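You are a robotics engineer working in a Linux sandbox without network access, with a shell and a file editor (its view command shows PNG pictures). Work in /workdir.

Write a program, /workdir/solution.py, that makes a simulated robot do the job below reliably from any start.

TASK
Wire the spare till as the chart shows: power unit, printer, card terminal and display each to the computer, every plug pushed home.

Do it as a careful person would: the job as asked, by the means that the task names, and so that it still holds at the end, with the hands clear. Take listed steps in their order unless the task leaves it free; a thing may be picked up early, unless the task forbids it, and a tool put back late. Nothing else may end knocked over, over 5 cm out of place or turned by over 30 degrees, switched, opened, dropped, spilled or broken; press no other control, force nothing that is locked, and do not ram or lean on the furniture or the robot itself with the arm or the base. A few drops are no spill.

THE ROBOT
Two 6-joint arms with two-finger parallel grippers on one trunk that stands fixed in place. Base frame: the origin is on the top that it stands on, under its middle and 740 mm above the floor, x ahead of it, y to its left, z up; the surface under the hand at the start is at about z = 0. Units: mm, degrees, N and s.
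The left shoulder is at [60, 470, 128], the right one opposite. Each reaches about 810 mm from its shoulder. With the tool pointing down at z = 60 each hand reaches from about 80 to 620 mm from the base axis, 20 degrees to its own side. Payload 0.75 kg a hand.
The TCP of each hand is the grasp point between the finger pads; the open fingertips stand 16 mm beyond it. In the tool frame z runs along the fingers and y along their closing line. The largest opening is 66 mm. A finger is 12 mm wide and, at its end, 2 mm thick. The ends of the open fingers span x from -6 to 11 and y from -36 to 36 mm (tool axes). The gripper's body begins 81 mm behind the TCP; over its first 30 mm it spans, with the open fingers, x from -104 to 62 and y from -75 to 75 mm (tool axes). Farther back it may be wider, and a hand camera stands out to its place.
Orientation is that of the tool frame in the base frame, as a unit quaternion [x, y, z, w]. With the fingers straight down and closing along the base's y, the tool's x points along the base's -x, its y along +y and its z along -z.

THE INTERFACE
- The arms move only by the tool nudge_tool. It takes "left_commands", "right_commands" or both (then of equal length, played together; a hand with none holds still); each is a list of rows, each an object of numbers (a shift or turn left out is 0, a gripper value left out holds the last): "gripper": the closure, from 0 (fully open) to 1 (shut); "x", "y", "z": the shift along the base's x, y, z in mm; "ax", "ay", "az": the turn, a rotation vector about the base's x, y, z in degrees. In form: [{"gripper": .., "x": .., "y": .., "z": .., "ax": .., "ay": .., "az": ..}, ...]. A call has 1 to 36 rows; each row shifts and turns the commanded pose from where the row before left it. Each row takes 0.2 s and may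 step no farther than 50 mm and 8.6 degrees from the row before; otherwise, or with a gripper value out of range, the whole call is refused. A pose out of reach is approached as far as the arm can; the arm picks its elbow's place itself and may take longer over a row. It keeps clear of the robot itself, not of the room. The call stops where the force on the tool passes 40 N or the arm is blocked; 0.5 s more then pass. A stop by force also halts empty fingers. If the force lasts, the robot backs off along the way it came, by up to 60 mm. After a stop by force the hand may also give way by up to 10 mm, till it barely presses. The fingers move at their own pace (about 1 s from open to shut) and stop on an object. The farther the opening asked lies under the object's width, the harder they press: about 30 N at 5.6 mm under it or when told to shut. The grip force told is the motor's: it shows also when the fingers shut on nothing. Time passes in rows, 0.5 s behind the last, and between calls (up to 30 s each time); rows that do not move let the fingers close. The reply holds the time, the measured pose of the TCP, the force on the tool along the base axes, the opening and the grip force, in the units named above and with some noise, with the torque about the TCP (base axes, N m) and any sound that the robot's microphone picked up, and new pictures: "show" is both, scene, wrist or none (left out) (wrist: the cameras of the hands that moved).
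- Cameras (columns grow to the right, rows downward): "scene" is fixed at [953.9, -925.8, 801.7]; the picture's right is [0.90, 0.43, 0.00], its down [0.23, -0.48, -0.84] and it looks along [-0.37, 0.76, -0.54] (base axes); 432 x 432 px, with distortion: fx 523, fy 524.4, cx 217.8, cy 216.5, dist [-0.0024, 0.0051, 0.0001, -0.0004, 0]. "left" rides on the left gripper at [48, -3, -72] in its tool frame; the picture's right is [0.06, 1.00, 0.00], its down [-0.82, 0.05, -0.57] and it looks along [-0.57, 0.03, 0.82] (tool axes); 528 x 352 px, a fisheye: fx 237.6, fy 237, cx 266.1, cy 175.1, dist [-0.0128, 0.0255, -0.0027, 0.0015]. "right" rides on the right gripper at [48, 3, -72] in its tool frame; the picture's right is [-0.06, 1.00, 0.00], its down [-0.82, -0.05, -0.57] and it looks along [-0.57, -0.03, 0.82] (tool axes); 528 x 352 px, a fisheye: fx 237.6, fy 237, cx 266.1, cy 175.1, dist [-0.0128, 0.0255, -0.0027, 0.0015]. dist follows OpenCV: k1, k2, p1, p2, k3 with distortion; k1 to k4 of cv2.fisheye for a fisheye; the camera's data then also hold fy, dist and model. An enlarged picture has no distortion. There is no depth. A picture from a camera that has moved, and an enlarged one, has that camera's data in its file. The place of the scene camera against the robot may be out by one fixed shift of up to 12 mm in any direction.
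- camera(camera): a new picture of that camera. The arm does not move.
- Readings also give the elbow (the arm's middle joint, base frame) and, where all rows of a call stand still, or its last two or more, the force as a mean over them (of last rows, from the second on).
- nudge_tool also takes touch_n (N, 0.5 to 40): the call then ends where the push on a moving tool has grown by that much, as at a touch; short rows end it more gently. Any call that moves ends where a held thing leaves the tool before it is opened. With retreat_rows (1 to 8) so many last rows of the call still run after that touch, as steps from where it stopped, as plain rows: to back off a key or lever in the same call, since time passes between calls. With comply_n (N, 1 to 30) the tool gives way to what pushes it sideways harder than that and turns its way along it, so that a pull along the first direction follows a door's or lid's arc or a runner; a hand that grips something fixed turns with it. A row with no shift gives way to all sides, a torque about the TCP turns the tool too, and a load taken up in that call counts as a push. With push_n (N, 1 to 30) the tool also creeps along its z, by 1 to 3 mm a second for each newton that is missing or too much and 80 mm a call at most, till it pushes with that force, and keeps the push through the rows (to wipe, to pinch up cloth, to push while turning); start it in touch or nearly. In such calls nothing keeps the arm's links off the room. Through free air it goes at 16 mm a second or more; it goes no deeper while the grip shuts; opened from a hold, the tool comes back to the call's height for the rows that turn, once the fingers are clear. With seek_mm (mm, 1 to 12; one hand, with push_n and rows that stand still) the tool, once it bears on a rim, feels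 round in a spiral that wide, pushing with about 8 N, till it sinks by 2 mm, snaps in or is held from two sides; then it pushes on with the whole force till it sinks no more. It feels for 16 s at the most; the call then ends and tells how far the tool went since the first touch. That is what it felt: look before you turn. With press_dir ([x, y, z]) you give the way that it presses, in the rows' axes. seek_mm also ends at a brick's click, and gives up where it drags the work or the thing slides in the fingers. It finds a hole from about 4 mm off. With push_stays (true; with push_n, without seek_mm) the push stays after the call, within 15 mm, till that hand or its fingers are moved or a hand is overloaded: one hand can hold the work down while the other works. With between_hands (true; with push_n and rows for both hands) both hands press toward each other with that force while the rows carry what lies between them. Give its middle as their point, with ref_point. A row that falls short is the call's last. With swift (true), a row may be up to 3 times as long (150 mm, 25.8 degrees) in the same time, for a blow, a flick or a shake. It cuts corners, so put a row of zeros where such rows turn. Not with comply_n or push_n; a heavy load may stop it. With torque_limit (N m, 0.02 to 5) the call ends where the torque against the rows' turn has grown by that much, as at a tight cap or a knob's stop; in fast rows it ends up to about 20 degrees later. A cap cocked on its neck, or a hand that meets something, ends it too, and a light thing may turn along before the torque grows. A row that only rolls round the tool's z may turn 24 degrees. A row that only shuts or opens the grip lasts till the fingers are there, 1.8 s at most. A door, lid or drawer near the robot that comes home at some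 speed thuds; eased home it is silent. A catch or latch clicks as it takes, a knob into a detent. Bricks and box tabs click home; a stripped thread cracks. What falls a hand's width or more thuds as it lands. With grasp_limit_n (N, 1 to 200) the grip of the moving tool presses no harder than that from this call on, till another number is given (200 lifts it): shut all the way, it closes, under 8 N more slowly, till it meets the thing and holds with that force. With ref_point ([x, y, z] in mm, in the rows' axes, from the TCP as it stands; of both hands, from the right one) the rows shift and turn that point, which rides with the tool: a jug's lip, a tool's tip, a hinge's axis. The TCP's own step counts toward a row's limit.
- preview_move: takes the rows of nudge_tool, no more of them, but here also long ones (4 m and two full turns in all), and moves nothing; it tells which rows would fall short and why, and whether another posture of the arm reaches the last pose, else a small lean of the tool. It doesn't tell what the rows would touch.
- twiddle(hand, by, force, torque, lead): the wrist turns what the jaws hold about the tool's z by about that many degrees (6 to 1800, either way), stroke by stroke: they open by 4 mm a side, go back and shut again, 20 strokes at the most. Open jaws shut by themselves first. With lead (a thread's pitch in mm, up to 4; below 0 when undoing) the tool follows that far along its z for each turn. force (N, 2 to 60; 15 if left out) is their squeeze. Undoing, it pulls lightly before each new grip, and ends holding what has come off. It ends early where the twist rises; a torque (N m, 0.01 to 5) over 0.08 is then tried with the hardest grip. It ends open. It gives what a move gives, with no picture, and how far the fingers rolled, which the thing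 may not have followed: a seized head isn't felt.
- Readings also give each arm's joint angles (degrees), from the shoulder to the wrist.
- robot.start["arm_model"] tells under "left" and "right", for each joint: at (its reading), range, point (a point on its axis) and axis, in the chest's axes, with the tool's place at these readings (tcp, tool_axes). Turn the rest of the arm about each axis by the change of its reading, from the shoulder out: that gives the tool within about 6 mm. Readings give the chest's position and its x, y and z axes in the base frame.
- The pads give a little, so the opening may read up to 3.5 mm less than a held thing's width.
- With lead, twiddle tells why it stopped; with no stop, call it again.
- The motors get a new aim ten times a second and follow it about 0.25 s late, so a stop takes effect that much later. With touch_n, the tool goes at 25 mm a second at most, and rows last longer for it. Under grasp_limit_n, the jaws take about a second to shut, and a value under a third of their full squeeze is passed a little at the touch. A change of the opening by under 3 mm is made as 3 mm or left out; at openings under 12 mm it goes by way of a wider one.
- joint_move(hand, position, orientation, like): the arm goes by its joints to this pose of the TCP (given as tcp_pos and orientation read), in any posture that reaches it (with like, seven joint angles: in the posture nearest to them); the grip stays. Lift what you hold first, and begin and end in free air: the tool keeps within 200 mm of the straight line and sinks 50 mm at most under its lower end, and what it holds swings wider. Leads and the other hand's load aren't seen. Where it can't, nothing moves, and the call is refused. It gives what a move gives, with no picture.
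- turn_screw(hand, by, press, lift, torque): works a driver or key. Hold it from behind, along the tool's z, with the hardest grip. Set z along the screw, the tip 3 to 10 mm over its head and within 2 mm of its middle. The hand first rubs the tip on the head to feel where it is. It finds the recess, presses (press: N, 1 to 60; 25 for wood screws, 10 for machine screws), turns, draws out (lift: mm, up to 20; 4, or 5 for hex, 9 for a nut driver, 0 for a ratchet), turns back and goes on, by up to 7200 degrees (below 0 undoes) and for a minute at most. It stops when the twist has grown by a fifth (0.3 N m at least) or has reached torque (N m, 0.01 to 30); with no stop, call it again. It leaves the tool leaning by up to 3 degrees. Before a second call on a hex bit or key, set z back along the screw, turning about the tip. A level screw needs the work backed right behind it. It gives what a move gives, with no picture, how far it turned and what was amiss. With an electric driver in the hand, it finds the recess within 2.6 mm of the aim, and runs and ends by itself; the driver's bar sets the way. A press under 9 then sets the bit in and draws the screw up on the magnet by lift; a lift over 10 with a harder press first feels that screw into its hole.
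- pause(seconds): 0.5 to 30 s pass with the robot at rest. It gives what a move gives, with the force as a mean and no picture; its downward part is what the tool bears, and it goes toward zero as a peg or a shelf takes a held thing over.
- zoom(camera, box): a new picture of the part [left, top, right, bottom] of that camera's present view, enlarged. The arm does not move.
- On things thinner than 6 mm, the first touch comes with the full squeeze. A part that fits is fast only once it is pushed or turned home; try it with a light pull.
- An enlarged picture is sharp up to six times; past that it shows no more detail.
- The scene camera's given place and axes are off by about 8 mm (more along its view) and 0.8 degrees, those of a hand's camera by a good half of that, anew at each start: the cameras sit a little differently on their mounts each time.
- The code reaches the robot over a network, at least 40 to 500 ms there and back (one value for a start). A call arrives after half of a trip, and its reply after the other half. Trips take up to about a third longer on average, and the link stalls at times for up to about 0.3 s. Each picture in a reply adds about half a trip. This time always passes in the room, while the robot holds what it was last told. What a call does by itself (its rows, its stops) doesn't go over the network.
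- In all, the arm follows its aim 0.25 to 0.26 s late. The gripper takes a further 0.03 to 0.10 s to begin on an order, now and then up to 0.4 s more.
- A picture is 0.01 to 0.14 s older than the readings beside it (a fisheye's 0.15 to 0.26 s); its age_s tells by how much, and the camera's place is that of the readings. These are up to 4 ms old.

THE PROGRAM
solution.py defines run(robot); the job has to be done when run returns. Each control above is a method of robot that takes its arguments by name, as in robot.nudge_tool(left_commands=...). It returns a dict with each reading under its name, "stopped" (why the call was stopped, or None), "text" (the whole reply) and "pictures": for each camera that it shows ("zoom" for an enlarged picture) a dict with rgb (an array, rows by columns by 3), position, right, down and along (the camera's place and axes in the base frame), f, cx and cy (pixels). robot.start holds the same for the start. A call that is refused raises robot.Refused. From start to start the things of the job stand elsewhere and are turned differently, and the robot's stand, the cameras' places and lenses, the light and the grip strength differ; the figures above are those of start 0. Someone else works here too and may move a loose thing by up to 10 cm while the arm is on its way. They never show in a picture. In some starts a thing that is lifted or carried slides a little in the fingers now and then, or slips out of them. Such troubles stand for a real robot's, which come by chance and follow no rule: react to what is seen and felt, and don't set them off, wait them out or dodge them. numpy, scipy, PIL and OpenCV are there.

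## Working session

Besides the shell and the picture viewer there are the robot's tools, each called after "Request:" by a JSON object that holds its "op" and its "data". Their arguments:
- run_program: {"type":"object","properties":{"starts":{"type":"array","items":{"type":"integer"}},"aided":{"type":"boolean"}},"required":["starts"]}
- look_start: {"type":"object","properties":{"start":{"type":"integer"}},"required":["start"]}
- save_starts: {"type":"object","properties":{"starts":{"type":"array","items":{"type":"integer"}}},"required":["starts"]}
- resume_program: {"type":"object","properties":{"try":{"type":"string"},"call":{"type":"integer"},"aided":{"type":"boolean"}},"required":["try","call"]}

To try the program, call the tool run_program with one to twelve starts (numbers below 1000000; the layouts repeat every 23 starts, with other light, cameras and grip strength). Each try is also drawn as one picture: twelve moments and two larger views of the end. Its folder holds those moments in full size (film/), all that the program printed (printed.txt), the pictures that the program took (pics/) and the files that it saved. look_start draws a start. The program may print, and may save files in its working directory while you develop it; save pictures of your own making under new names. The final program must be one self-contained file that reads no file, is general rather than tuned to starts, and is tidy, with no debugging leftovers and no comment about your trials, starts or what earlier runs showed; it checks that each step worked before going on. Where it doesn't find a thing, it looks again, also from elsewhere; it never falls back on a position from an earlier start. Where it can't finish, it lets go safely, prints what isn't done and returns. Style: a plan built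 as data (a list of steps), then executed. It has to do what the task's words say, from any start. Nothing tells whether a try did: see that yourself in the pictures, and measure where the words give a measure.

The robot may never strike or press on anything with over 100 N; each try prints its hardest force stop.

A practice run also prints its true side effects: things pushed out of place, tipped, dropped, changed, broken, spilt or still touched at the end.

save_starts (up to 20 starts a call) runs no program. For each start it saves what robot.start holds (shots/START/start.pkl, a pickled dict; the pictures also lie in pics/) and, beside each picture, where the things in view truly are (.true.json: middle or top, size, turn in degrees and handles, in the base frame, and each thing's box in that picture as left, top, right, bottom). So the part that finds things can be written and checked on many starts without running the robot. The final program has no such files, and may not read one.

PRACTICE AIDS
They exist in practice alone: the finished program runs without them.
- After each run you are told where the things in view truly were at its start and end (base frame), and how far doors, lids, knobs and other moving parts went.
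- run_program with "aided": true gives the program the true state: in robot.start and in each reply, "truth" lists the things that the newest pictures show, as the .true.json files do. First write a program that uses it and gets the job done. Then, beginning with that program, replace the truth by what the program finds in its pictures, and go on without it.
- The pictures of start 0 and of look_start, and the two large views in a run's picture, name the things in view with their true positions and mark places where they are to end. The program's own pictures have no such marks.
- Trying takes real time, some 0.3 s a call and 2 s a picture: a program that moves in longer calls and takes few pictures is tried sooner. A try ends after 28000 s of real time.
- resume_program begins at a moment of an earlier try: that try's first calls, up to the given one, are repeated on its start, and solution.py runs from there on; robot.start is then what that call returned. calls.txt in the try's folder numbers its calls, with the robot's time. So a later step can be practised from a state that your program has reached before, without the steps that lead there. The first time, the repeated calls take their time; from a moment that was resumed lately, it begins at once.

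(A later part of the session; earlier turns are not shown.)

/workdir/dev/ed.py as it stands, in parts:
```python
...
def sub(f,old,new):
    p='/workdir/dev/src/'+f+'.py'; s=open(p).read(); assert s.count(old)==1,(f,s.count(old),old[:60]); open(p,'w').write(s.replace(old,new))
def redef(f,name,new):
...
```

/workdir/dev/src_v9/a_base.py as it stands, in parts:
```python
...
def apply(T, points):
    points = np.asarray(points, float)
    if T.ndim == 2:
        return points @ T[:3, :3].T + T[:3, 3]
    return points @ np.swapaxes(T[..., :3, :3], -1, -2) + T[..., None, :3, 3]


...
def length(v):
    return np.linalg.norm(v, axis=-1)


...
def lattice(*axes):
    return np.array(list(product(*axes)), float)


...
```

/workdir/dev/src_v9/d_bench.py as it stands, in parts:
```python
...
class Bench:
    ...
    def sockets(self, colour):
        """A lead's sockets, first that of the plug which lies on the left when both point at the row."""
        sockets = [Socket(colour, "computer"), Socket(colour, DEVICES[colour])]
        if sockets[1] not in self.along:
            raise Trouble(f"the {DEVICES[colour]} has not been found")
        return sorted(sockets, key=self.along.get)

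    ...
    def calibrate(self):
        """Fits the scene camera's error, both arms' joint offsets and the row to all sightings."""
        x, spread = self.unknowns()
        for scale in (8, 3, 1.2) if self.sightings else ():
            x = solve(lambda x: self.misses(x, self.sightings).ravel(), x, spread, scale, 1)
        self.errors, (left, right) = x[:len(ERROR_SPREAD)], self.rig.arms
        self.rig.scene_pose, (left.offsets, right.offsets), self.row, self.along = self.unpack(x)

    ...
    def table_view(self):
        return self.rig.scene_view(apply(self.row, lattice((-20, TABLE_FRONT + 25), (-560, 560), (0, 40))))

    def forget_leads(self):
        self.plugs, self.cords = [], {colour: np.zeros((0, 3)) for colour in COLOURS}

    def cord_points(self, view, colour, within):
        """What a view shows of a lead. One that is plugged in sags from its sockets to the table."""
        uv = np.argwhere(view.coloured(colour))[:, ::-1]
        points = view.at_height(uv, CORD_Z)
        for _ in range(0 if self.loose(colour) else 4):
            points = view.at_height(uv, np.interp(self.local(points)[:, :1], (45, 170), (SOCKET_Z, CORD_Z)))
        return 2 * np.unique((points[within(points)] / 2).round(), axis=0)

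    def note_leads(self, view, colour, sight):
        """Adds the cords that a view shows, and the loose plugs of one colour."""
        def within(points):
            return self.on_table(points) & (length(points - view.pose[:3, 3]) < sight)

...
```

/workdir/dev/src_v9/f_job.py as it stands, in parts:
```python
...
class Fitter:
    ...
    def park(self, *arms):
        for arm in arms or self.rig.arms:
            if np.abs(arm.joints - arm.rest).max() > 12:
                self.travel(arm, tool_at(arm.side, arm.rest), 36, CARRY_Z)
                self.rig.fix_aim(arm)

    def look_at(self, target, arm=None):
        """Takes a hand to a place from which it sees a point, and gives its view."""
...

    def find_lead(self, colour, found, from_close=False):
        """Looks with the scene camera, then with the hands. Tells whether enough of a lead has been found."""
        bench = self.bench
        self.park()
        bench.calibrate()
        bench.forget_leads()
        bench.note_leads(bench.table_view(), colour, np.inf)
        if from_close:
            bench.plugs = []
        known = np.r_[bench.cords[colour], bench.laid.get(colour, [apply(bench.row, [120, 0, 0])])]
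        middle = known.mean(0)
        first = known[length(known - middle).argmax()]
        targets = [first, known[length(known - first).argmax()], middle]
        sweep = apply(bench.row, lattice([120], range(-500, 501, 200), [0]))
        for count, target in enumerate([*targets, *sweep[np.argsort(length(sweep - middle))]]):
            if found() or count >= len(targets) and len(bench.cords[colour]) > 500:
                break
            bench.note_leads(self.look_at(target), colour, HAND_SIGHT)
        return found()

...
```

```bash
cd /workdir/dev; cat ed.py; cat > e.py <<'E'
from ed import *
sub('d_bench','''        return 2 * np.unique((points[within(points)] / 2).round(), axis=0)
''','''        points = 2 * np.unique((points[within(points)] / 2).round(), axis=0)
        return points[cKDTree(points).query_ball_point(points, 30, return_length=True) > 24]
''')
sub('d_bench','''"""What a view shows of a lead. One that is plugged in sags from its sockets to the table."""''',
'''"""What a view shows of a lead, less stray specks. One that is plugged in sags from its sockets."""''')
redef('f_job','find_lead','''    def lead_targets(self, colour):
        """Where to look for a lead: where it is thought to lie, along the table, and round what has turned up."""
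        def ends_and_middle(points):
            first = points[length(points - points.mean(0)).argmax()]
            return np.array([first, points[length(points - first).argmax()], points.mean(0)])

        bench = self.bench
        sweep = apply(bench.row, lattice([120], range(-500, 501, 200), [0]))
        targets = ends_and_middle(np.r_[bench.cords[colour], bench.laid.get(colour, [sweep.mean(0)])])
        yield from targets
        yield from (spot for spot in sweep[np.argsort(length(sweep - targets[2]))] if len(bench.cords[colour]) < 500)
        if len(bench.cords[colour]):
            yield from (spot for spot in ends_and_middle(bench.cords[colour]) if length(targets - spot).min() > 40)

    def find_lead(self, colour, found, from_close=False):
        """Looks with the scene camera, then with the hands. Tells whether enough of a lead has been found."""
        bench = self.bench
        self.park()
        bench.calibrate()
        bench.forget_leads()
        bench.note_leads(bench.table_view(), colour, np.inf)
        if from_close:
            bench.plugs = []
        for target in self.lead_targets(colour):
            if found():
                break
            bench.note_leads(self.look_at(target), colour, HAND_SIGHT)
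        return found()
''')
E
python e.py; sed -n 110,260p src/a_base.py
```

```text
import re
def sub(f,old,new):
    p='/workdir/dev/src/'+f+'.py'; s=open(p).read(); assert s.count(old)==1,(f,s.count(old),old[:60]); open(p,'w').write(s.replace(old,new))
def redef(f,name,new):
    "replace a whole def (method or function)"
    p='/workdir/dev/src/'+f+'.py'; L=open(p).read().split('\n'); I=[i for i,l in enumerate(L) if re.match(r'(    )?def '+re.escape(name)+r'[(,)]',l)]; assert len(I)==1,(name,I); i=I[0]
    ind=len(L[i])-len(L[i].lstrip()); j=i+1
    while j<len(L) and (not L[j].strip() or len(L[j])-len(L[j].lstrip())>ind): j+=1
    k=j
    while not L[k-1].strip(): k-=1
    L[i:(k if new.strip() else j)]=new.strip('\n').split('\n') if new.strip() else []; open(p,'w').write('\n'.join(L))
def yaw_of(T):
    return bearing(T[..., 0])


def wrap(angle):
    return (angle + 180) % 360 - 180


def length(v):
    return np.linalg.norm(v, axis=-1)


def unit(v):
    return np.asarray(v, float) / np.maximum(length(v), 1e-12)[..., None]


def lattice(*axes):
    return np.array(list(product(*axes)), float)


def options(*choices):
    return lattice(*choices).T


inverse = np.linalg.inv


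def linearised(function, x):
    value = function(x)
    return value, np.stack([(function(x + d) - value) * 1e3 for d in np.eye(len(x)) * 1e-3], -1)


def solve(residuals, x, spread, scale=1.0, rounds=2):
    """Robust Gauss-Newton fit of values that are expected within their spread of zero."""
    x, spread = np.array(x, float), np.asarray(spread, float)
    for _ in range(rounds):
        r, J = linearised(lambda x: residuals(x) / scale, x)
        step = np.zeros(len(x))
        for _ in range(4):
            w = 1 / (1 + ((r + J @ step) / 2) ** 2)
            step = -np.linalg.solve(J.T @ (J * w[:, None]) + np.diag(spread ** -2), J.T @ (w * r) + x / spread ** 2)
        x += step
    return x


# ---------------------------------------------------------------------------------------- kinematics

SIDES = {"left": 1, "right": -1}
UPPER_ARM, FOREARM, HAND, KINK = 305.9, 300.0, 199.7, 11.24
JOINT_LOW, JOINT_HIGH = np.array([-175, -104, 2, -175, -105, -175]), np.array([175, 70, 178, 175, 126, 175])
JOINT_SIGNS = {"left": np.array([-1, 1, 1, -1, 1, -1]), "right": np.ones(6)}
FULL_REACH = 602.5


def shoulder(side):
    return np.array([60.0, 470.0 * SIDES[side], 128.0])


def stretch(side, poses):
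    return length(poses[..., :2, 3] - shoulder(side)[:2])


def links(side, joints):
    """Frames of the upper arm, the forearm and the tool."""
    q = np.moveaxis(np.asarray(joints, float), -1, 0)
    upper = shift(*shoulder(side)) @ turn(Z, q[0]) @ turn(Y, q[1] + KINK)
    fore = upper @ shift(z=UPPER_ARM) @ turn(Y, q[2] - KINK)
    return upper, fore, fore @ shift(z=FOREARM) @ turn(Z, q[3]) @ turn(Y, q[4]) @ turn(Z, q[5]) @ shift(z=HAND)


def tool_at(side, joints):
    return links(side, joints)[2]


def wrist_of(side, tool):
    return tool[..., :3, 3] - HAND * tool[..., :3, 2] - shoulder(side)


def joints_for(side, tool):
    """Joint angles for a pose of the tool. Out of reach, the arm stretches towards it."""
    wrist = wrist_of(side, tool)
    span = np.clip(length(wrist), 50, FULL_REACH)
    bend = np.arccos((span ** 2 - UPPER_ARM ** 2 - FOREARM ** 2) / (2 * UPPER_ARM * FOREARM))
    pitch = np.arctan2(length(wrist[..., :2]), wrist[..., 2]) - np.arctan2(
        FOREARM * np.sin(bend), UPPER_ARM + FOREARM * np.cos(bend))
    waist, pitch, bend = np.degrees([np.arctan2(wrist[..., 1], wrist[..., 0]), pitch, bend])
    M = turn(Y, -pitch - bend) @ turn(Z, -waist) @ tool
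    hand = np.degrees([np.arctan2(M[..., 1, 2], M[..., 0, 2]), np.arccos(np.clip(M[..., 2, 2], -1, 1)),
                       np.arctan2(M[..., 2, 1], -M[..., 2, 0])])
    return np.stack([waist, pitch - KINK, bend + KINK, *hand], -1)


def jacobian(side, joints, carried=np.eye(4)):
    """Step of a frame that rides on the tool, for one degree of each joint."""
    here = tool_at(side, joints) @ carried
    return np.stack([100 * step_between(here, T) for T in tool_at(side, joints + np.eye(6) / 100) @ carried], 1)


def pointing_down(heading, lean=0.0):
    """The tool with its camera behind the heading; with a lean, the wrist is ahead of the fingers."""
    return turn(Z, heading) @ turn(Y, 180 + np.asarray(lean))


def finger_rings(gap):
    """Corners of cross-sections of both fingers, from the tips up."""
    return np.array([[lattice((-1.5 - 0.364 * up, 8.4 + 0.196 * up + 0.2 * max(up - 35, 0)),
                              (s * (gap / 2 + 0.075 * up), s * (gap / 2 + min(1.7 + 0.447 * up, 26))), [16 - up])
                      for up in (0, 8, 16, 26, 36, 46, 56, 66, 73)] for s in (-1, 1)])


GRIPPER_HULL = np.concatenate([
    lattice((-19, 19), np.linspace(-76, 76, 7), [-72]), lattice((-35, 35), (-25, 0, 25), (-72, -97)),
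    lattice((46, 68), (-13, 13), (-71, -93)), lattice((-60, -79, -98), (-23, 0, 23), [-96]),
    lattice([-109], (-23, 23), [-117]), lattice((-35, 35), (-35, 35), (-150, -200))])
LINK_HULL = lattice((-30, 30), (-68, -23, 23, 68), np.linspace(30, 330, 11))


def clearance(boxes, points):
    """Least distance of the points from upright boxes, each a frame and its half sizes."""
    least = np.full(points.shape[:-2], np.inf)
    for T, half in boxes:
        beyond = np.abs((points - T[:3, 3]) @ T[:3, :3]) - half
        distance = length(np.maximum(beyond, 0)) + np.minimum(beyond.max(-1), 0)
        least = np.minimum(least, distance.min(-1))
    return least


def base_clearance(side, tool):
    """Room that the gripper has left at its own arm's base, by which of its sides faces it."""
    outward = (tool[..., :3, 3] - shoulder(side)) * [1, 1, 0]
    x, y = (np.sum(unit(outward) * tool[..., :3, axis], -1) for axis in (X, Y))
    return length(outward) - 134 - 28 * np.maximum(x, 0) - 42 * np.abs(y) + np.maximum(tool[..., 2, 3] - 80, 0)


def arm_clearance(boxes, side, joints, gap):
    """Room between an arm and the boxes. The links and the table get some more than the gripper."""
    upper, fore, tool = links(side, joints)
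    body, rings = apply(tool, GRIPPER_HULL), finger_rings(gap)
    backs = np.linspace(rings[:, 5:, 1], rings[:, 5:, 3], 6)[1:-1]
    hand = np.concatenate([body, apply(tool, rings.reshape(-1, 3)), apply(tool, backs.reshape(-1, 3))], -2)
    arm = np.concatenate([apply(upper, LINK_HULL), apply(fore, LINK_HULL)], -2)
    return np.min([clearance(boxes, hand), clearance(boxes, arm) - 4, body[..., 2].min(-1) - 15,
                   base_clearance(side, tool)], 0)
```

```bash
cd /workdir/dev; cat src/b_vision.py
```

```text
# -------------------------------------------------------------------------------------------- vision

VIVID, PALE = 0.24, 0.14  # the least saturation of a coloured thing, and of a label that its text washes out


def white_gains(rgb):
    pixels = np.asarray(rgb)[::3, ::3].reshape(-1, 3).astype(float)
    top = pixels.max(1)
    pixels = pixels[(top < 252) & (top > 60) & (pixels.min(1) > 0.6 * top)]
    pixels = pixels[pixels.sum(1) >= np.percentile(pixels.sum(1), 60)]
    return (1 / np.median(pixels / pixels.mean(1, keepdims=True), axis=0)).astype(np.float32)


def colourness(img, colour, relative=True):
    hue, saturation, top = cv2.split(cv2.cvtColor(img, cv2.COLOR_RGB2HSV))
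    middle, width = HUES[colour]
    return np.clip((width - np.abs(wrap(hue - middle))) / 8, 0, 1) * saturation * top / (top + 30 if relative else 255)


def closing(img, size):
    return cv2.morphologyEx(img, cv2.MORPH_CLOSE, np.ones((size, size)))


def sample(img, uv, outside=np.nan):
    uv = np.asarray(uv, np.float32)
    count = uv.size // 2
    values = cv2.remap(img, np.resize(uv, (count // 1024 + 1, 1024, 2)), None, cv2.INTER_LINEAR,
                       borderValue=(outside,) * 4)
    return values.reshape(-1, *img.shape[2:])[:count].reshape(uv.shape[:-1] + img.shape[2:])


def camera_pose(picture):
    axes = np.array([picture["right"], picture["down"], picture["along"]], float).T
    return frame(Rotation.from_matrix(axes), picture["position"])


class View:
    """An undistorted picture, its camera's pose, and the pixels that are known to show nothing of use."""

    def __init__(self, picture, gains, pose):
        self.img = np.minimum(picture["rgb"] * gains, 255 * np.min(gains), dtype=np.float32)  # glare stays white
        self.focal, self.centre = picture["f"], np.array([picture["cx"], picture["cy"]]) - 0.5
        self.pose = pose
        self.hidden = np.zeros(self.img.shape[:2], np.uint8)

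    def pixels(self, local):
        return local[..., :2] / np.maximum(local[..., 2:], 1e-3) * self.focal + self.centre

    def project(self, points):
        return self.pixels(apply(inverse(self.pose), points))

    def rays(self, uv):
        xy = (np.asarray(uv, float) - self.centre) / self.focal
        return unit(np.concatenate([xy, np.ones_like(xy[..., :1])], -1)) @ self.pose[:3, :3].T

    def at_height(self, uv, z):
        rays = self.rays(uv)
        return self.pose[:3, 3] + rays * (z - self.pose[2, 3]) / np.minimum(rays[..., 2:], -1e-3)

    def scale_at(self, points):
        return self.focal / np.maximum(apply(inverse(self.pose), points)[..., 2], 1)

    def cover(self, solids, grow=0):
        """The pixels that convex solids, each given by its corners, cover."""
        mask = np.zeros_like(self.hidden)
        for corners in solids:
            hull = cv2.convexHull(np.clip(self.project(corners), -1e4, 1e4).round().astype(np.int32))
            cv2.fillConvexPoly(mask, hull, 1)
            cv2.polylines(mask, [hull], True, 1, 2 * grow + 1)
        return mask

    def coloured(self, colour, least=VIVID):
        return ((colourness(self.img, colour) > least) & (self.hidden == 0)).astype(np.uint8)

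    def around(self, point, radius):
        """The part of this view about a point."""
        uv = self.project(point + CORNERS * radius)
        size = np.array(self.img.shape[1::-1])
        u, v = low = np.clip(uv.min(0) - 12, 0, size - 2).astype(int)
        right, bottom = np.clip(uv.max(0) + 12, low + 2, size).astype(int)
        cx, cy = self.centre - low + 0.5
        part = View({"rgb": self.img[v:bottom, u:right], "f": self.focal, "cx": cx, "cy": cy}, 1, self.pose)
        part.hidden = np.ascontiguousarray(self.hidden[v:bottom, u:right])
        return part


def snap(signal, uv, normal, reach, blur, ridge=False):
    """Moves outline points along their normals to the signal's steepest fall, or to its ridge."""
    step, half = (blur / 4, 12) if ridge else (max(0.5, blur / 2), 4)
    lag = np.arange(-half, half + 1) * step / blur
    kernel = (1 - lag ** 2 if ridge else -lag) * np.exp(-0.5 * lag ** 2)
    kernel = (kernel - kernel.mean()) / kernel.clip(0).sum()
    count = int(np.ceil(reach / step)) + 1 + half
    t = np.arange(-count, count + 1) * step
    profile = sample(signal, uv[:, None] + t[:, None] * normal[:, None])
    response = np.nan_to_num(np.lib.stride_tricks.sliding_window_view(profile, len(kernel), axis=1) @ kernel)
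    response = length(response) if response.ndim == 3 else response
    t = t[half:-half]
    k = 1 + np.argmax((response * (1 - 0.4 * (t / t[-1]) ** 2))[:, 1:-1], axis=1)
    a, b, c = (response[np.arange(len(uv)), k + d] for d in (-1, 0, 1))
    offset = t[k] + step * np.clip(0.5 * (c - a) / np.maximum(2 * b - a - c, 1e-9), -1, 1)
    return uv + offset[:, None] * normal, np.where((b >= a) & (b >= c), b, 0)


def fit_outline(view, pose, outline, find, reaches, spread, start=None):
    """Fits a thing's pose to the edges that are found about its outline.

    Gives the pose and the shares of the visible and of the whole outline that lie on edges.
    """
    x = np.zeros(6) if start is None else untwist(inverse(pose) @ start)
    to_camera = inverse(view.pose) @ pose
    for reach in reaches:
        T = to_camera @ twist(x)
        points, along, outward = outline(inverse(T)[:3, 3])
        uv, ahead, outside = (view.pixels(apply(T, points + d)) for d in (0, 0.1 * along, 0.1 * outward))
        normal = unit(ahead - uv)[:, ::-1] * [1, -1]
        normal *= np.where(np.sum(normal * (outside - uv), 1) < 0, -1, 1)[:, None]
        found, good = find(uv, normal, reach)
        shown = sample(view.hidden, found, 1) == 0
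        good &= shown
        if good.sum() < 8:
            return pose, 0.0, 0.0

        def misses(x):
            return np.sum((view.pixels(apply(to_camera @ twist(x), points[good])) - found[good]) * normal[good], 1)

        x = solve(misses, x, spread, max(0.3, reach / 6))
    matched = np.sum(np.abs(misses(x)) < max(0.9, 0.45 * reach))
    return pose @ twist(x), matched / shown.sum(), matched / len(uv)


def edges_of(signal):
    def find(uv, normal, reach):
        found, strength = snap(signal, uv, normal, reach, max(0.8, reach / 8))
        return found, strength > max(0.04, 0.35 * np.percentile(strength, 75))
    return find


def edge(a, b, outward, count):
    """Points of a straight piece of outline, with its direction and the way out at each."""
    a, b = np.asarray(a, float), np.asarray(b, float)
    t = (np.arange(count)[:, None] + 0.5) / count
    return np.stack([a + t * (b - a), np.tile(unit(b - a), (count, 1)), np.tile(outward, (count, 1))])


def rectangle(half, up, counts):
    w, h = half
    return np.concatenate([piece for s in (-1, 1) for piece in (
        edge([0, 1 - w, up + s * h], [0, w - 1, up + s * h], [0, 0, s], counts[0]),
        edge([0, s * w, up + 0.9 - h], [0, s * w, up + h - 0.9], [0, s, 0], counts[1]))], 1)


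def ring(x, radius, count=16):
    a = np.arange(count) * 2 * np.pi / count
    return np.stack([np.full(count, x), radius * np.cos(a), radius * np.sin(a)], 1)


LABEL_OUTLINE = rectangle(LABEL, LABEL_UP, (14, 6))


def rim_outline(colour):
    if colour != "red":
        return rectangle(RIM[colour], 0, (16, 12))
    out = ring(0, 1, 56)
    return np.stack([RIM[colour][0] * out, np.cross([1, 0, 0], out), out])


def plug_solids(colour):
    """Body, strain relief, tip and the start of the cord, each as corners and a rounding."""
    half, (reach, w, h) = BODY[colour], TIP[colour]
    tip = [ring(half[0] + x, w - less) if colour == "red" else
           lattice([half[0] + x], (less - w, w - less), (less - h, h - less))
           for x, less in ((0, 0), (reach - CHAMFER, 0), (reach, CHAMFER))]
    tail = -half[0] - RELIEF
    return [(CORNERS * (half - ROUNDING), ROUNDING), (np.r_[ring(-half[0], 4.17), ring(tail, 2.93)], 0),
            (np.concatenate(tip), 0), (np.r_[ring(tail, 1.7), ring(tail - 12, 2.2)], 0)]


def plug_outline(colour, eye, parts):
    """The silhouette of a plug's first parts, as seen from the eye."""
    axis = unit(-eye)
    side = unit(np.cross(axis, [0.9, 0.4, 0.01]))

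    def seen(points):
        local = (points - eye) @ np.array([side, np.cross(axis, side), axis]).T
        return (length(eye) * local[:, :2] / local[:, 2:]).astype(np.float32)

    hulls = [(corners[cv2.convexHull(seen(corners), returnPoints=False)[:, 0]], rounding)
             for corners, rounding in plug_solids(colour)]
    pieces = []
    for k, (hull, rounding) in enumerate(hulls[:parts]):
        loop = np.r_[hull, hull[:1]]
        run = np.r_[0, np.cumsum(length(np.diff(seen(loop), axis=0)))]
        share, i = np.modf(np.interp(np.arange(0.4, run[-1] - 0.01, 0.8), run, np.arange(len(run))))
        a, b = loop[i.astype(int)], loop[i.astype(int) + 1]
        outward = unit(np.cross(a - eye, b - eye))
        outward *= np.sign(np.sum(outward * (a - hull.mean(0)), 1, keepdims=True))
        points = a + share[:, None] * (b - a) + rounding * outward
        free = np.ones(len(points), bool)
        for m, (other, grown) in enumerate(hulls):
            tip_behind_body = (k, m) == (0, 2) and eye[0] < BODY[colour][0]
            if m != k and not tip_behind_body:
                polygon = seen(other)
                free &= [cv2.pointPolygonTest(polygon, p, True) < -0.7 - grown for p in seen(points).tolist()]
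        pieces.append(np.stack([points, unit(b - a), outward])[:, free])
    return np.concatenate(pieces, 1)


def fit_label(view, colour, pose, spread):
    part = view.around(apply(pose, [0, 0, LABEL_UP]), 26)
    scale = view.scale_at(pose[:3, 3])
    signal = closing(colourness(part.img, colour, False), int(np.clip(2.5 * scale, 2, 15)) | 1)
    reaches = np.maximum(1.5, scale * np.array([4, 2, 1]))
    return fit_outline(part, pose, lambda eye: LABEL_OUTLINE, edges_of(signal), reaches, spread)


def fit_plug(view, colour, pose, spread):
    """Fits a plug's coloured parts, from some millimetres off."""
    part = view.around(pose[:3, 3], 24)
    reaches = np.maximum(1.5, view.scale_at(pose[:3, 3]) * np.array([5, 3, 1.5, 0.8]))
    return fit_outline(part, pose, lambda eye: plug_outline(colour, eye, 2),
                       edges_of(colourness(part.img, colour, False)), reaches, spread)


def refine_plug(view, colour, pose, spread):
    """Fits a plug with its metal tip, in a picture from close by."""
    scale = max(3.0, view.scale_at(pose[:3, 3]))

    def find(uv, normal, reach):
        found, strength = snap(view.img, uv, normal, reach, 0.2 * scale)
        return found, strength > 18

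    fits = [fit_outline(view, pose, lambda eye: plug_outline(colour, eye, 3), find, scale * np.array([1, 0.6, 0.5]),
                        spread, start) for start in (pose, fit_plug(view, colour, pose, spread)[0])]
    return max(fits, key=lambda fit: fit[1])


def blobs(mask):
    """Middle, area and direction of each patch in a mask."""
    for contour in cv2.findContours(mask, cv2.RETR_LIST, cv2.CHAIN_APPROX_SIMPLE)[0]:
        m = cv2.moments(cv2.convexHull(contour))
        if m["m00"] >= 40:
            a = 0.5 * np.arctan2(2 * m["mu11"], m["mu20"] - m["mu02"])
            yield np.array([m["m10"], m["m01"]]) / m["m00"], m["m00"], np.array([np.cos(a), np.sin(a)])


def find_labels(view, colour, yaw=None, spread=(8, 8, 1, .3, .3, 8), shades=(VIVID, PALE)):
    """Middles of the labels of a colour on dark, upright faces."""
    labels, dark = [], max(150, 0.7 * np.percentile(view.img[::8, ::8], 90))
    for uv, area, direction in chain(*(blobs(closing(view.coloured(colour, least), 5)) for least in shades)):
        p, q = view.at_height([uv, uv + direction], SOCKET_Z + LABEL_UP)
        if not on_bench(p):
            continue
        inward = np.cross(q - p, [0, 0, 1])
        inward *= np.sign(inward @ (p - view.pose[:3, 3]))
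        pose = flat(p[0], p[1], SOCKET_Z, bearing(inward) if yaw is None else yaw)
        expected = cv2.contourArea(cv2.convexHull(view.project(apply(pose, LABEL_OUTLINE[0])).astype(np.float32)))
        if not 0.4 * expected < area < 2.2 * expected:
            continue
        pose, _, share = fit_label(view, colour, pose, spread)
        surround = sample(view.img, view.project(apply(pose, LABEL_OUTLINE[0] + 3.5 * LABEL_OUTLINE[2])), 0)
        if share > 0.48 and np.median(surround.max(1)) < dark:
            labels.append(apply(pose, [0, 0, LABEL_UP]))
    return labels


def find_chart(view):
    """The pose of the chart, which faces the table's middle, if enough of its coloured marks show."""
    columns = shift(y=(np.arange(len(COLOURS)) - 1.5) * CHART_PITCH)
    probes = [[0, side * (half[0] - 5), z] for half, z in CHART_MARKS for side in (-1, 1)]
    x, y, yaw = options(range(20, 580, 6), range(-320, 321, 6), range(-72, 73, 4))
    charts = flat(x, y, 0, yaw + 180 * (x > 300))
    tints = [closing(colourness(view.img, colour), int(view.focal / 200) | 1) for colour in COLOURS]
    covered = sum(sample(tint.clip(0, 2 * VIVID), view.project(apply(charts @ column, probes)), 0).sum(1)
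                  for tint, column in zip(tints, columns))
    chart = charts[covered.argmax()]
    points, *ways = np.concatenate([rectangle(half, z, (int(half[0] / 2), 5)) for half, z in CHART_MARKS], 1)
    outline = apply(columns, points).reshape(-1, 3), *np.tile(ways, (1, len(columns), 1))
    reaches = np.clip(view.scale_at(apply(chart, probes[0])) * np.array([8, 5, 3, 2]), 2, 40)
    chart, _, share = fit_outline(view, chart, lambda eye: outline, edges_of(np.max(tints, 0)), reaches,
                                  (15, 15, 0.7, .02, .02, 5))
    DBG("chartfit", chart, share)
    return flat(*chart[:2, 3], 0, yaw_of(chart)) @ shift(-3) if share > 0.26 else None


def on_bench(points):
    return (np.abs(points[..., 0] - 320) < 450) & (np.abs(points[..., 1]) < 700)


def find_computer(view):
    """The frame along whose y the most labels stand as they do on the computer, and how many do."""
    labels, best, best_score = {colour: find_labels(view, colour) for colour in COLOURS}, (None, 0), 0
    for first, last in combinations(COLOURS, 2):
        for p, q in product(labels[first], labels[last]):
            along = unit(q - p)
            middle = (p + q - along * (PORTS[first] + PORTS[last])) / 2
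            misses = [min((length((label - middle - along * y)[:2]) for label in labels[colour]), default=np.inf)
                      for colour, y in PORTS.items()]
            scores = [1 - miss / 30 for miss in misses if miss < 9]
            if len(scores) > 1 and sum(scores) > best_score:
                best, best_score = (flat(*middle[:2], 0, bearing(along) - 90), len(scores)), sum(scores)
    return best


def find_plugs(view, colour, within):
    """Poses of the plugs of a colour that lie on the table, the clearest first."""
    half = BODY[colour]
    probes = np.array([(x, y, 0, 1.0) for x in (-11, -5.5, 0, 5.5, 10) for y in (2 - half[1], 0, half[1] - 2)]
                      + [(-x, 0, 0, 1.5) for x in (17, 21, 25, 29)] + [(20, 0, 0, -2), (25, 0, 0, -1)]
                      + [(x, s * y, 0, -0.6) for s in (-1, 1)
                         for x, y in ((-24, 8), (-30, 8), (-7, half[1] + 7), (7, half[1] + 7), (22, 6))])
    probes, weights = probes[:, :3], probes[:, 3] / probes[:, 3].clip(0).sum()
    offsets, yaws = lattice(range(-12, 13, 2), range(-12, 13, 2), [0]), np.arange(0, 360, 10)
    mask = closing(view.coloured(colour), 3)
    soft = cv2.GaussianBlur(np.where(view.hidden, np.float32(0.4), mask), (0, 0), 1.2)
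    plugs = []
    for _ in range(5):
        v, u = np.nonzero(mask)
        places = view.at_height(np.stack([u, v], 1), half[2])
        thickness = cv2.distanceTransform(mask, cv2.DIST_L2, 5)[v, u] / view.scale_at(places) * within(places)
        if thickness.max(initial=0) < 4.4:
            break
        middle = places[thickness.argmax()]
        scores = sample(soft, view.project(middle + offsets[:, None, None] + apply(turn(Z, yaws), probes)), 0.4) @ weights
        i, j = np.unravel_index(scores.argmax(), scores.shape)
        doubt = 500 / length(middle - view.pose[:3, 3])
        pose, _, share = fit_plug(view, colour, flat(*middle + offsets[i], yaws[j]), (8, 8, doubt, doubt, doubt, 15))
        score = sample(soft, view.project(apply(pose, probes)), 0.4) @ weights
        if share > 0.3 and score > 0.5:
            plugs.append((share + score, flat(*view.at_height(view.project(pose[:3, 3]), LYING_Z), yaw_of(pose))))
        mask &= 1 - view.cover([apply(pose, CORNERS * half), middle + 4 * CORNERS])
    return [pose for _, pose in sorted(plugs, key=lambda plug: -plug[0])]


def find_crossings(view, lower, upper):
    """Where a cord of one colour runs over one of another, which shows as a gap in the lower."""
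    contours = cv2.findContours(view.coloured(lower), cv2.RETR_EXTERNAL, cv2.CHAIN_APPROX_NONE)[0]
    pieces = [contour[:, 0] for contour in contours if cv2.contourArea(contour) > 60]
    cover, places = cv2.dilate(view.coloured(upper), np.ones((5, 5))), []
    for a, b in combinations([piece for piece in pieces if on_bench(view.at_height(piece[0], CORD_Z))], 2):
        distances, nearest = cKDTree(a).query(b)
        gap = np.linspace(a[nearest[distances.argmin()]], b[distances.argmin()], 12)
        ends = view.at_height(gap[[0, -1]], CORD_Z)
        if length(ends[1] - ends[0]) < 75 and sample(cover, gap[3:-3], 0).mean() > 0.4:
            places.append(ends.mean(0))
    return np.reshape(places, (-1, 3))


def fit_socket(view, colour, pose, search, spread):
    """Fits a socket's bright rim and its label. Gives the pose and the share of them that was found."""
    scale = view.scale_at(pose[:3, 3])
    light = np.log(view.img.min(2) + 25)
    tint = closing(colourness(view.img, colour), int(3.4 * scale) | 1)
    ground = cv2.morphologyEx(cv2.blur(light, (3, 3)), cv2.MORPH_OPEN, np.ones((int(2.2 * scale) | 1,) * 2))
    ridges = np.clip(cv2.GaussianBlur(light - ground, (0, 0), 0.45 * scale) / 0.3, 0, 1) * (tint < 0.2)
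    ridges = np.where(view.hidden, 0.3, ridges).astype(np.float32)
    marked = np.where(view.hidden, 0.5, tint > 0.2).astype(np.float32)
    rim, (label, _, outward) = rim_outline(colour), LABEL_OUTLINE
    steps = np.arange(-search, search + 0.1, 0.6) * scale
    moves = np.stack(np.meshgrid(steps, steps), -1).reshape(-1, 1, 2)
    eye, guesses = view.pose[:3, 3], []
    for nearer in (-search / 2, 0, search / 2):
        T = shift(*nearer * unit(eye - pose[:3, 3])) @ pose
        score = sum(weight * sample(image, view.project(apply(T, points)) + moves, 0.3).mean(1)
                    for weight, image, points in ((1, ridges, rim[0]), (1, marked, label - 1.5 * outward),
                                                  (-1, marked, label + 1.5 * outward)))
        place = eye + view.rays(view.project(T[:3, 3]) + moves[score.argmax(), 0]) * length(T[:3, 3] - eye)
        guesses.append((score.max(), shift(*place - pose[:3, 3]) @ pose))
    count = rim.shape[1]

    def find(uv, normal, reach):
        found, strength = map(np.concatenate, zip(snap(light, uv[:count], normal[:count], reach, 0.45 * scale, True),
                                                  snap(tint, uv[count:], normal[count:], 1.5 * reach, 0.3 * scale)))
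        return found, strength > 0.08

    return fit_outline(view, pose, lambda eye: np.concatenate([rim, LABEL_OUTLINE], 1), find,
                       scale * np.array([1.6, 1, 0.5]), spread, max(guesses, key=lambda guess: guess[0])[1])[:2]


def finger_outline(gap):
    y = gap / 2
    return np.concatenate([piece for s in (-1, 1) for piece in (
        edge([8.81, s * (y + 2.59), 14], [13.52, s * (y + 13.32), -10], [1, 0, 0.5], 12),
        edge([7.42, s * y, 16], [-0.48, s * y, 16], [0, -s, 0], 8),
        edge([-2.21, s * (y + 0.2), 14], [-12.4, s * (y + 3), -14], [0, -s, 0], 10))], 1)


def fit_mount(mount, shots):
    """Where a hand's camera sits, from the fingers' edges in views at several openings."""
    x = np.zeros(6)
    for reach in (40, 25, 12, 6, 3):
        edges = []
        for view, gap in shots:
            points, along, outward = finger_outline(gap)
            uv, ahead, outside = (view.pixels(apply(inverse(mount @ twist(x)), points + d))
                                  for d in (0, 0.1 * along, 0.1 * outward))
            normal = unit(ahead - uv)[:, ::-1] * [1, -1]
            normal *= np.sign(np.sum(normal * (outside - uv), 1))[:, None]
            found, strength = snap(-np.log(view.img.max(2) + 25), uv, normal, reach, max(1, reach / 10))
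            edges.append((view, points, found, normal * (strength > 0.3)[:, None]))

        def misses(x):
            T = inverse(mount @ twist(x))
            return np.concatenate([np.sum((v.pixels(apply(T, p)) - f) * n, 1) for v, p, f, n in edges])

        x = solve(misses, x, (2.2, 2.2, 5.5, .35, .35, .35), max(0.5, reach / 8))
    return mount @ twist(x)
```

```bash
cd /workdir/dev; cat src/c_rig.py; awk 'length>120 && !/DBG/{print FILENAME":"FNR": "$0}' src/*.py; cat final.sh mk.sh
```

```text
# --------------------------------------------------------------------------------------------- arms

FULL_GAP = 66.0
STIFFNESS = np.array([72, 400, 300, 50, 130, 12])  # of the joints, in N m a radian
WAIST_TORQUE = 8.6  # N m
LAG_SPREAD = np.array([.1, .5, .2, .15, .15, .1])
AIM_SCATTER = np.array([.45, .45, .45, .05, .05, .05])  # what a call adds to the aim by chance
FINGER_BOX, WIDE_BOX = [146, 20, 386, 260], [116, 10, 416, 290]


class Arm:
    """An arm's readings, its aim, and what has been learnt of its errors."""

    def __init__(self, side, start):
        self.side = side
        self.offsets = np.zeros(6)  # true less read joint angles
        self.lag = np.array([[-.2, .5, -.3, -.3, -.3, -.2], [.2, 2.1, .7, .3, .3, .2]])  # after rising, after falling
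        self.doubt = np.diag(np.r_[LAG_SPREAD, LAG_SPREAD, np.zeros(6)] ** 2)  # covariance of the lags and the aim
        self.read(start)
        self.set_aim(self.reading, 8)
        self.lens = start["pictures"][side]
        self.gains = white_gains(self.lens["rgb"])
        self.mount = inverse(self.pose) @ camera_pose(self.lens)
        self.rest = np.array([45 * SIDES[side], -12, 95, 0, 95, 0.0])

    def set_aim(self, aim, doubt):
        self.aim = aim
        self.doubt[12:], self.doubt[:, 12:] = 0, 0
        self.doubt[12:, 12:] = np.diag((doubt * AIM_SCATTER) ** 2)

    def read(self, reply):
        told = frame(Rotation.from_quat(reply[self.side + "_orientation"]), reply[self.side + "_tcp_pos"])
        joints = np.delete(reply[self.side + "_joint angles"], 2) * JOINT_SIGNS[self.side]
        J = jacobian(self.side, joints)
        self.reading = joints + np.linalg.solve(J.T @ J + 2 * np.eye(6), J.T @ step_between(tool_at(self.side, joints), told))
        self.gap, self.squeeze = reply[self.side + "_grip_width"], reply[self.side + "_finger_force"]
        self.force = np.array(reply[self.side + "_ft_force"])

    @property
    def joints(self):
        return self.reading + self.offsets

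    @property
    def pose(self):
        return tool_at(self.side, self.joints)

    def joint_room(self, joints):
        """Degrees left to the nearest joint limit, or to a wrist that is too straight."""
        read = joints - self.offsets
        return np.minimum(np.minimum(read - JOINT_LOW, JOINT_HIGH - read).min(-1), joints[..., 4] - 15)

    def reach_room(self, tool):
        return FULL_REACH - length(wrist_of(self.side, tool))

    def course(self, start, end, pace):
        """Joint angles, row by row, that swing the fingers round the shoulder from one posture to another."""
        a, b = tool_at(self.side, [start, end])[:, :3, 3] - shoulder(self.side)
        rows = int(np.ceil(max(length(b - a) / pace, np.abs(end - start).max() / min(7.5, pace), 1)))
        t = np.linspace(0, 1, rows + 1)[1:, None]
        joints = start + t * (end - start)
        a, b = (np.array([length(p[:2]), np.arctan2(p[1], p[0]), p[2]]) for p in (a, b))
        radius, angle, z = (a + t * (b - a)).T
        tools = tool_at(self.side, joints)
        tools[:, :3, 3] = shoulder(self.side) + np.stack([radius * np.cos(angle), radius * np.sin(angle), z], 1)
        return joints + wrap(joints_for(self.side, tools) - joints)

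    def aims_for(self, course):
        """Aims that make up for each joint's lag, and the way each joint moves last."""
        here, way, aims = self.reading, np.zeros(6), []
        for goal in course - self.offsets:
            moving = np.abs(goal - here) > 0.04
            way = np.where(moving, np.sign(goal - here), way)
            here = np.where(moving, goal, here)
            aims.append(goal - (self.lag[0] * (1 + way) + self.lag[1] * (1 - way)) / 2)
        return np.array(aims), way

    def learn(self, way, moved):
        """A Kalman filter for the lags and the aim, fed by the joints that slid to rest."""
        change = np.diag((LAG_SPREAD * min(0.05 + np.abs(moved).max() / 40, 1)) ** 2)
        self.doubt[:12, :12] += np.kron([[1, 0.6], [0.6, 1]], change)
        H = np.c_[np.diag(way > 0), np.diag(way < 0), np.linalg.pinv(jacobian(self.side, self.aim))][way != 0]
        surprise = (self.reading - self.aim)[way != 0] - H[:, :12] @ self.lag.ravel()
        gain = self.doubt @ H.T @ inverse(H @ self.doubt @ H.T + 0.05 ** 2 * np.eye(len(H)))
        self.doubt -= gain @ H @ self.doubt
        self.lag += (gain[:12] @ surprise).reshape(2, 6)
        self.aim = self.aim + np.linalg.pinv(jacobian(self.side, self.aim)) @ gain[12:] @ surprise

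    def box_round(self, point, radius):
        """The part of the hand camera's fisheye picture that shows a ball."""
        local = apply(inverse(self.pose @ self.mount), point)
        off_axis = np.arctan2(length(local[:2]), local[2])
        middle = unit(local[:2]) * off_axis * self.lens["f"] + [self.lens["cx"], self.lens["cy"]]
        half = int(np.clip(self.lens["f"] * np.arctan2(radius, length(local)), 45, 140))
        u, v = np.clip(middle, half, np.array(np.shape(self.lens["rgb"])[1::-1]) - half).astype(int).tolist()
        return [u - half, v - half, u + half, v + half]


class Rig:
    """Moves the arms and takes the pictures."""

    def __init__(self, robot):
        self.robot = robot
        self.arms = [Arm(side, robot.start) for side in SIDES]
        self.scene = robot.start["pictures"]["scene"]
        self.scene_pose, self.scene_gains = camera_pose(self.scene), white_gains(self.scene["rgb"])
        self.sounds = ""

    def call(self, control, **arguments):
        reply = getattr(self.robot, control)(**arguments)
        for arm in self.arms:
            arm.read(reply)
        self.sounds += str(reply.get("heard", ""))
        return reply

    def heard(self, sound):
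        return sound in self.sounds

    def fix_aim(self, arm):
        """Rows only shift the aim, and it strays, so it is set outright now and then, to where the arm rests."""
        aim = arm.reading - arm.lag.mean(0)
        tool = tool_at(arm.side, aim)
        try:
            reply = self.call("joint_move", hand=arm.side, position=tool[:3, 3].tolist(),
                              orientation=Rotation.from_matrix(tool[:3, :3]).as_quat().tolist(),
                              like=np.insert(aim * JOINT_SIGNS[arm.side], 2, 0).tolist())
        except self.robot.Refused:
            return
        arm.set_aim(*((arm.reading, 8) if reply["stopped"] else (aim, 1)))

    def play(self, aims, still=1):
        """Plays equally many joint aims for each arm as rows. Tells why it stopped, if it did."""
        rows = {arm: [] for arm in aims}
        for goals in zip(*aims.values()):
            goals = np.clip(goals, JOINT_LOW + 0.3, JOINT_HIGH - 0.3)
            steps = np.array([step_between(*tool_at(arm.side, [arm.aim, goal])) for arm, goal in zip(aims, goals)])
            turned = np.abs(goals - [arm.aim for arm in aims]).max()
            parts = int(max(length(steps[:, :3]).max() / 45, length(steps[:, 3:]).max() / 8.2, turned / 3 - 4)) + 1
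            for arm, goal in zip(aims, goals):
                tools = tool_at(arm.side, np.linspace(arm.aim, goal, parts + 1))
                rows[arm] += [dict(zip(("x", "y", "z", "ax", "ay", "az"), step_between(A, B).tolist()))
                              for A, B in zip(tools, tools[1:])]
                arm.aim = goal
        rows = {arm.side + "_commands": its + [{"x": 0}] * still for arm, its in rows.items()}
        for first in range(0, max(map(len, rows.values())), 36):
            stopped = self.call("nudge_tool", **{name: its[first:first + 36] for name, its in rows.items()})["stopped"]
            for arm in aims:
                arm.doubt[12:, 12:] += np.diag(AIM_SCATTER ** 2)
            if stopped:
                for arm in aims:
                    arm.set_aim(arm.reading, 8)
                return stopped
        return None

    def follow(self, courses, still=1):
        """Moves arms along courses of true joint angles through free air, and learns their lag."""
        before = {arm: arm.reading for arm in courses}
        planned = {arm: arm.aims_for(np.asarray(course)) for arm, course in courses.items()}
        stopped = self.play({arm: aims for arm, (aims, _) in planned.items()}, still)
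        if stopped:
            raise Trouble(stopped)
        for arm, (_, way) in planned.items():
            if np.abs(arm.reading - arm.aim).max() > 12:
                raise Trouble("the arm is kept off its course")
            moved = arm.reading - before[arm]
            telling = (np.abs(moved) > 0.06) & ((way == 0) | (len(courses[arm]) == 1))
            arm.learn(np.where(telling, np.sign(moved), way), moved)

    def glide(self, arm, tools, pace=10, still=1):
        """Moves through free air to a pose, or through several."""
        stops = [arm.joints, *joints_for(arm.side, tools).reshape(-1, 6)]
        self.follow({arm: np.concatenate([arm.course(a, b, pace) for a, b in zip(stops, stops[1:])])}, still)

    def settle(self, arm, tool, point, tolerance):
        """Brings a frame on the tool within a tolerance along and about its axes, sparing the sticky shoulder."""
        self.glide(arm, tool, 5)
        goal = tool @ point
        weigh = np.kron(np.eye(2), goal[:3, :3].T) / np.array(tolerance)[:, None]
        for _ in range(4):
            miss = weigh @ step_between(arm.pose @ point, goal)
            if np.abs(miss).max() < 1:
                return
            J = weigh @ jacobian(arm.side, arm.joints, point)
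            for reluctance in (1e6, 1.0):
                step = np.linalg.solve(J.T @ J + np.diag([0.1, reluctance, 0.1, 0.1, 0.1, 0.1]), J.T @ miss)
                if np.abs(miss - J @ step).max() < 0.8:
                    break
            self.follow({arm: [arm.joints + step]})

    def press(self, arm, tool, point, force, rows=2):
        """Aims at a pose, and so far beyond that the soft joints exert a force at a frame on the tool.

        The arm counts as blocked when its waist lags too far, so the other joints take over from there.
        """
        joints = joints_for(arm.side, tool)
        levers = np.degrees(jacobian(arm.side, joints, point)[:3].T) / 1000
        torque = levers[0] @ force + STIFFNESS[0] * np.radians(joints[0] - arm.joints[0])
        excess = torque - np.clip(torque, -WAIST_TORQUE, WAIST_TORQUE)
        if excess:
            sideways = (tool @ point)[:3, Y]
            force = force - sideways * np.clip(excess / (levers[0] @ sideways), -12, 12)
        aim = arm.aims_for(joints[None])[0][0] + np.degrees(levers @ force / STIFFNESS)
        stopped = self.play({arm: np.linspace(arm.aim, aim, rows + 1)[1:]}, 0)
        if stopped:
            self.fix_aim(arm)
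        return stopped

    def sink(self, arm, bottom, floor):
        """Lets a tool that is on its way down go on to a height, or until it rests lightly on the floor.

        Sticky joints hold a stretched arm back even in the air, so only a greater lag tells of a touch.
        """
        give = np.interp(stretch(arm.side, arm.pose), (300, 600), (4, 12))
        down = joints_for(arm.side, shift(z=-1) @ arm.pose) - joints_for(arm.side, arm.pose)
        aimed = height = arm.pose[2, 3]
        drag = arm.force[2]
        while height > bottom + 1.5:
            step = min(give / 2, height - bottom)
            self.play({arm: [arm.aim + step * down]})
            aimed, height = aimed - step, arm.pose[2, 3]
            if height - aimed > give + max(height - floor, 0) or arm.force[2] > drag + 12 + give:
                self.play({arm: [arm.aim - (height - aimed - give / 2) * down]}, 0)
                return

    def open(self, arms, gap):
        closure = float(np.clip(1 - gap / FULL_GAP, 0, 1))
        if self.call("nudge_tool", **{arm.side + "_commands": [{"gripper": closure}] for arm in arms})["stopped"]:
            for arm in arms:
                arm.set_aim(arm.reading, 8)

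    def hand_view(self, arm, box):
        view = View(self.robot.zoom(camera=arm.side, box=box)["pictures"]["zoom"], arm.gains, arm.pose @ arm.mount)
        rings = apply(arm.pose, finger_rings(arm.gap))
        view.hidden = view.cover([np.r_[a, b] for finger in rings for a, b in zip(finger, finger[1:])], 2)
        return view

    def in_scene(self, points):
        local = apply(inverse(self.scene_pose), points)
        return (np.abs(local[..., :2]) * self.scene["f"] < local[..., 2:] * (len(self.scene["rgb"]) / 2 - 6)).all(-1)

    def scene_view(self, zone):
        """The scene camera's view of a convex zone, put together from enlarged pictures."""
        rows, columns = np.shape(self.scene["rgb"])[:2]
        whole = View({"rgb": np.zeros((4 * rows, 4 * columns, 3)), **{k: 4 * self.scene[k] for k in ("f", "cx", "cy")}},
                     1, self.scene_pose)
        wanted = whole.cover([zone])[::4, ::4]
        whole.hidden[:] = 1
        for i, j in product(range(4), repeat=2):
            box = [j * columns // 4, i * rows // 4, (j + 1) * columns // 4, (i + 1) * rows // 4]
            if wanted[box[1]:box[3], box[0]:box[2]].mean() < 0.01:
                continue
            tile = View(self.robot.zoom(camera="scene", box=box)["pictures"]["zoom"], self.scene_gains, whole.pose)
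            ratio = tile.focal / whole.focal
            corners = (np.array([[0, 0], tile.img.shape[1::-1]]) - tile.centre) / ratio + whole.centre
            (left, top), (right, bottom) = np.clip(corners + [[0], [1.5]], 0, [4 * columns, 4 * rows]).astype(int)
            uv = np.stack(np.meshgrid(range(left, right), range(top, bottom)), -1)
            whole.img[top:bottom, left:right] = cv2.remap(
                tile.img, ((uv - whole.centre) * ratio + tile.centre).astype(np.float32), None, cv2.INTER_LINEAR,
                borderMode=cv2.BORDER_REPLICATE)
            whole.hidden[top:bottom, left:right] = 0
        return whole


src/b_vision.py:324:         scores = sample(soft, view.project(middle + offsets[:, None, None] + apply(turn(Z, yaws), probes)), 0.4) @ weights
src/c_rig.py:35:         self.reading = joints + np.linalg.solve(J.T @ J + 2 * np.eye(6), J.T @ step_between(tool_at(self.side, joints), told))
src/d_bench.py:55:         lines = points[..., None, :] + np.arange(1, 8)[:, None] / 40 * (self.rig.scene_pose[:3, 3] - points[..., None, :])
src/d_bench.py:207:         points = [self.laid.get(each, cord) if len(cord) < 200 else cord for each, cord in self.cords.items() if each != colour]
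src/d_bench.py:245:             wound = any(run[o] < run[u] - 8 and (end[o] == end[u] or run[u] > HALF_LEAD - 25) for u in under for o in over)
src/e_grips.py:133:         cost = map_coordinates(entry.readiness, index, order=1, cval=UNREADY) + np.hypot(x + 70, y) / 600 + np.abs(yaw) / 400
src/e_grips.py:153:         return self.outlook({socket: lays @ shift(0, side * LEAD_WIDTH / 2, LYING_Z) for socket, side in self.side.items()})
src/e_grips.py:375:         effort = {arm: sum((np.maximum(stretch(arm.side, T) - 600, 0) / 150) ** 4 + shortfall(stretch(arm.side, T) - 120, 100)
src/e_grips.py:382:             relayed += np.maximum(stretch(other.side, bends) - 600, 0) / 300 + nearness(self.others, bends[:, :3, 3], 40)
src/f_job.py:6: CALIBRATION_TARGETS = ((0, 250, 50), (0, 60, 50), (130, 30, 0), (130, 220, 0), (0, 160, 50), (0, -20, 50))  # in the row's frame
src/f_job.py:88:         """Pushes in long strokes that only ever bend the elbow, since a stretched arm rears when its joints turn back."""
src/f_job.py:200:             room = arm_clearance(boxes, arm.side, np.r_[arm.course(up, via, 12), arm.course(via, over, 12)], arm.gap).min()
src/f_job.py:220:         x, y, z, lean = options(range(-200 if beyond_row else 100, 201, 33), range(-660, 661, 20), (105, 135), (0, -15, -30))
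src/f_job.py:426:             rig.follow({arm: joints_for(arm.side, shift(z=np.linspace(0, z + grip[2, 3] - arm.pose[2, 3], rows)) @ arm.pose)
src/f_job.py:456:         if length(apply(bench.chart, [[0, -100, 0], [0, 100, 0]]) - apply(goal, [[0, -100, 0], [0, 100, 0]])).max() > 25:
src/f_job.py:723:     return plan + [Step("put the chart back", Fitter.put_chart_back, (), 4), Step("clear the hands", Fitter.park, (), 2)]
#!/bin/bash
cd /workdir/dev; cat src/*.py | grep -v '^\s*DBG(' > /workdir/solution.py; cd /workdir; python -c "import solution" && python -m pyflakes solution.py 2>/dev/null; grep -c DBG solution.py; wc -l solution.py
#!/bin/bash
# usage: mk.sh 'steps=4' | mk.sh "resume=('020_start0',123),only=True"
cd /workdir/dev; cat src/*.py > main.py; python -c "import main" || exit 1
cat > /workdir/solution.py <<F
import sys; sys.path.insert(0,'/workdir/dev')
import dbg
def run(robot): dbg.run(robot,$1)
F
```

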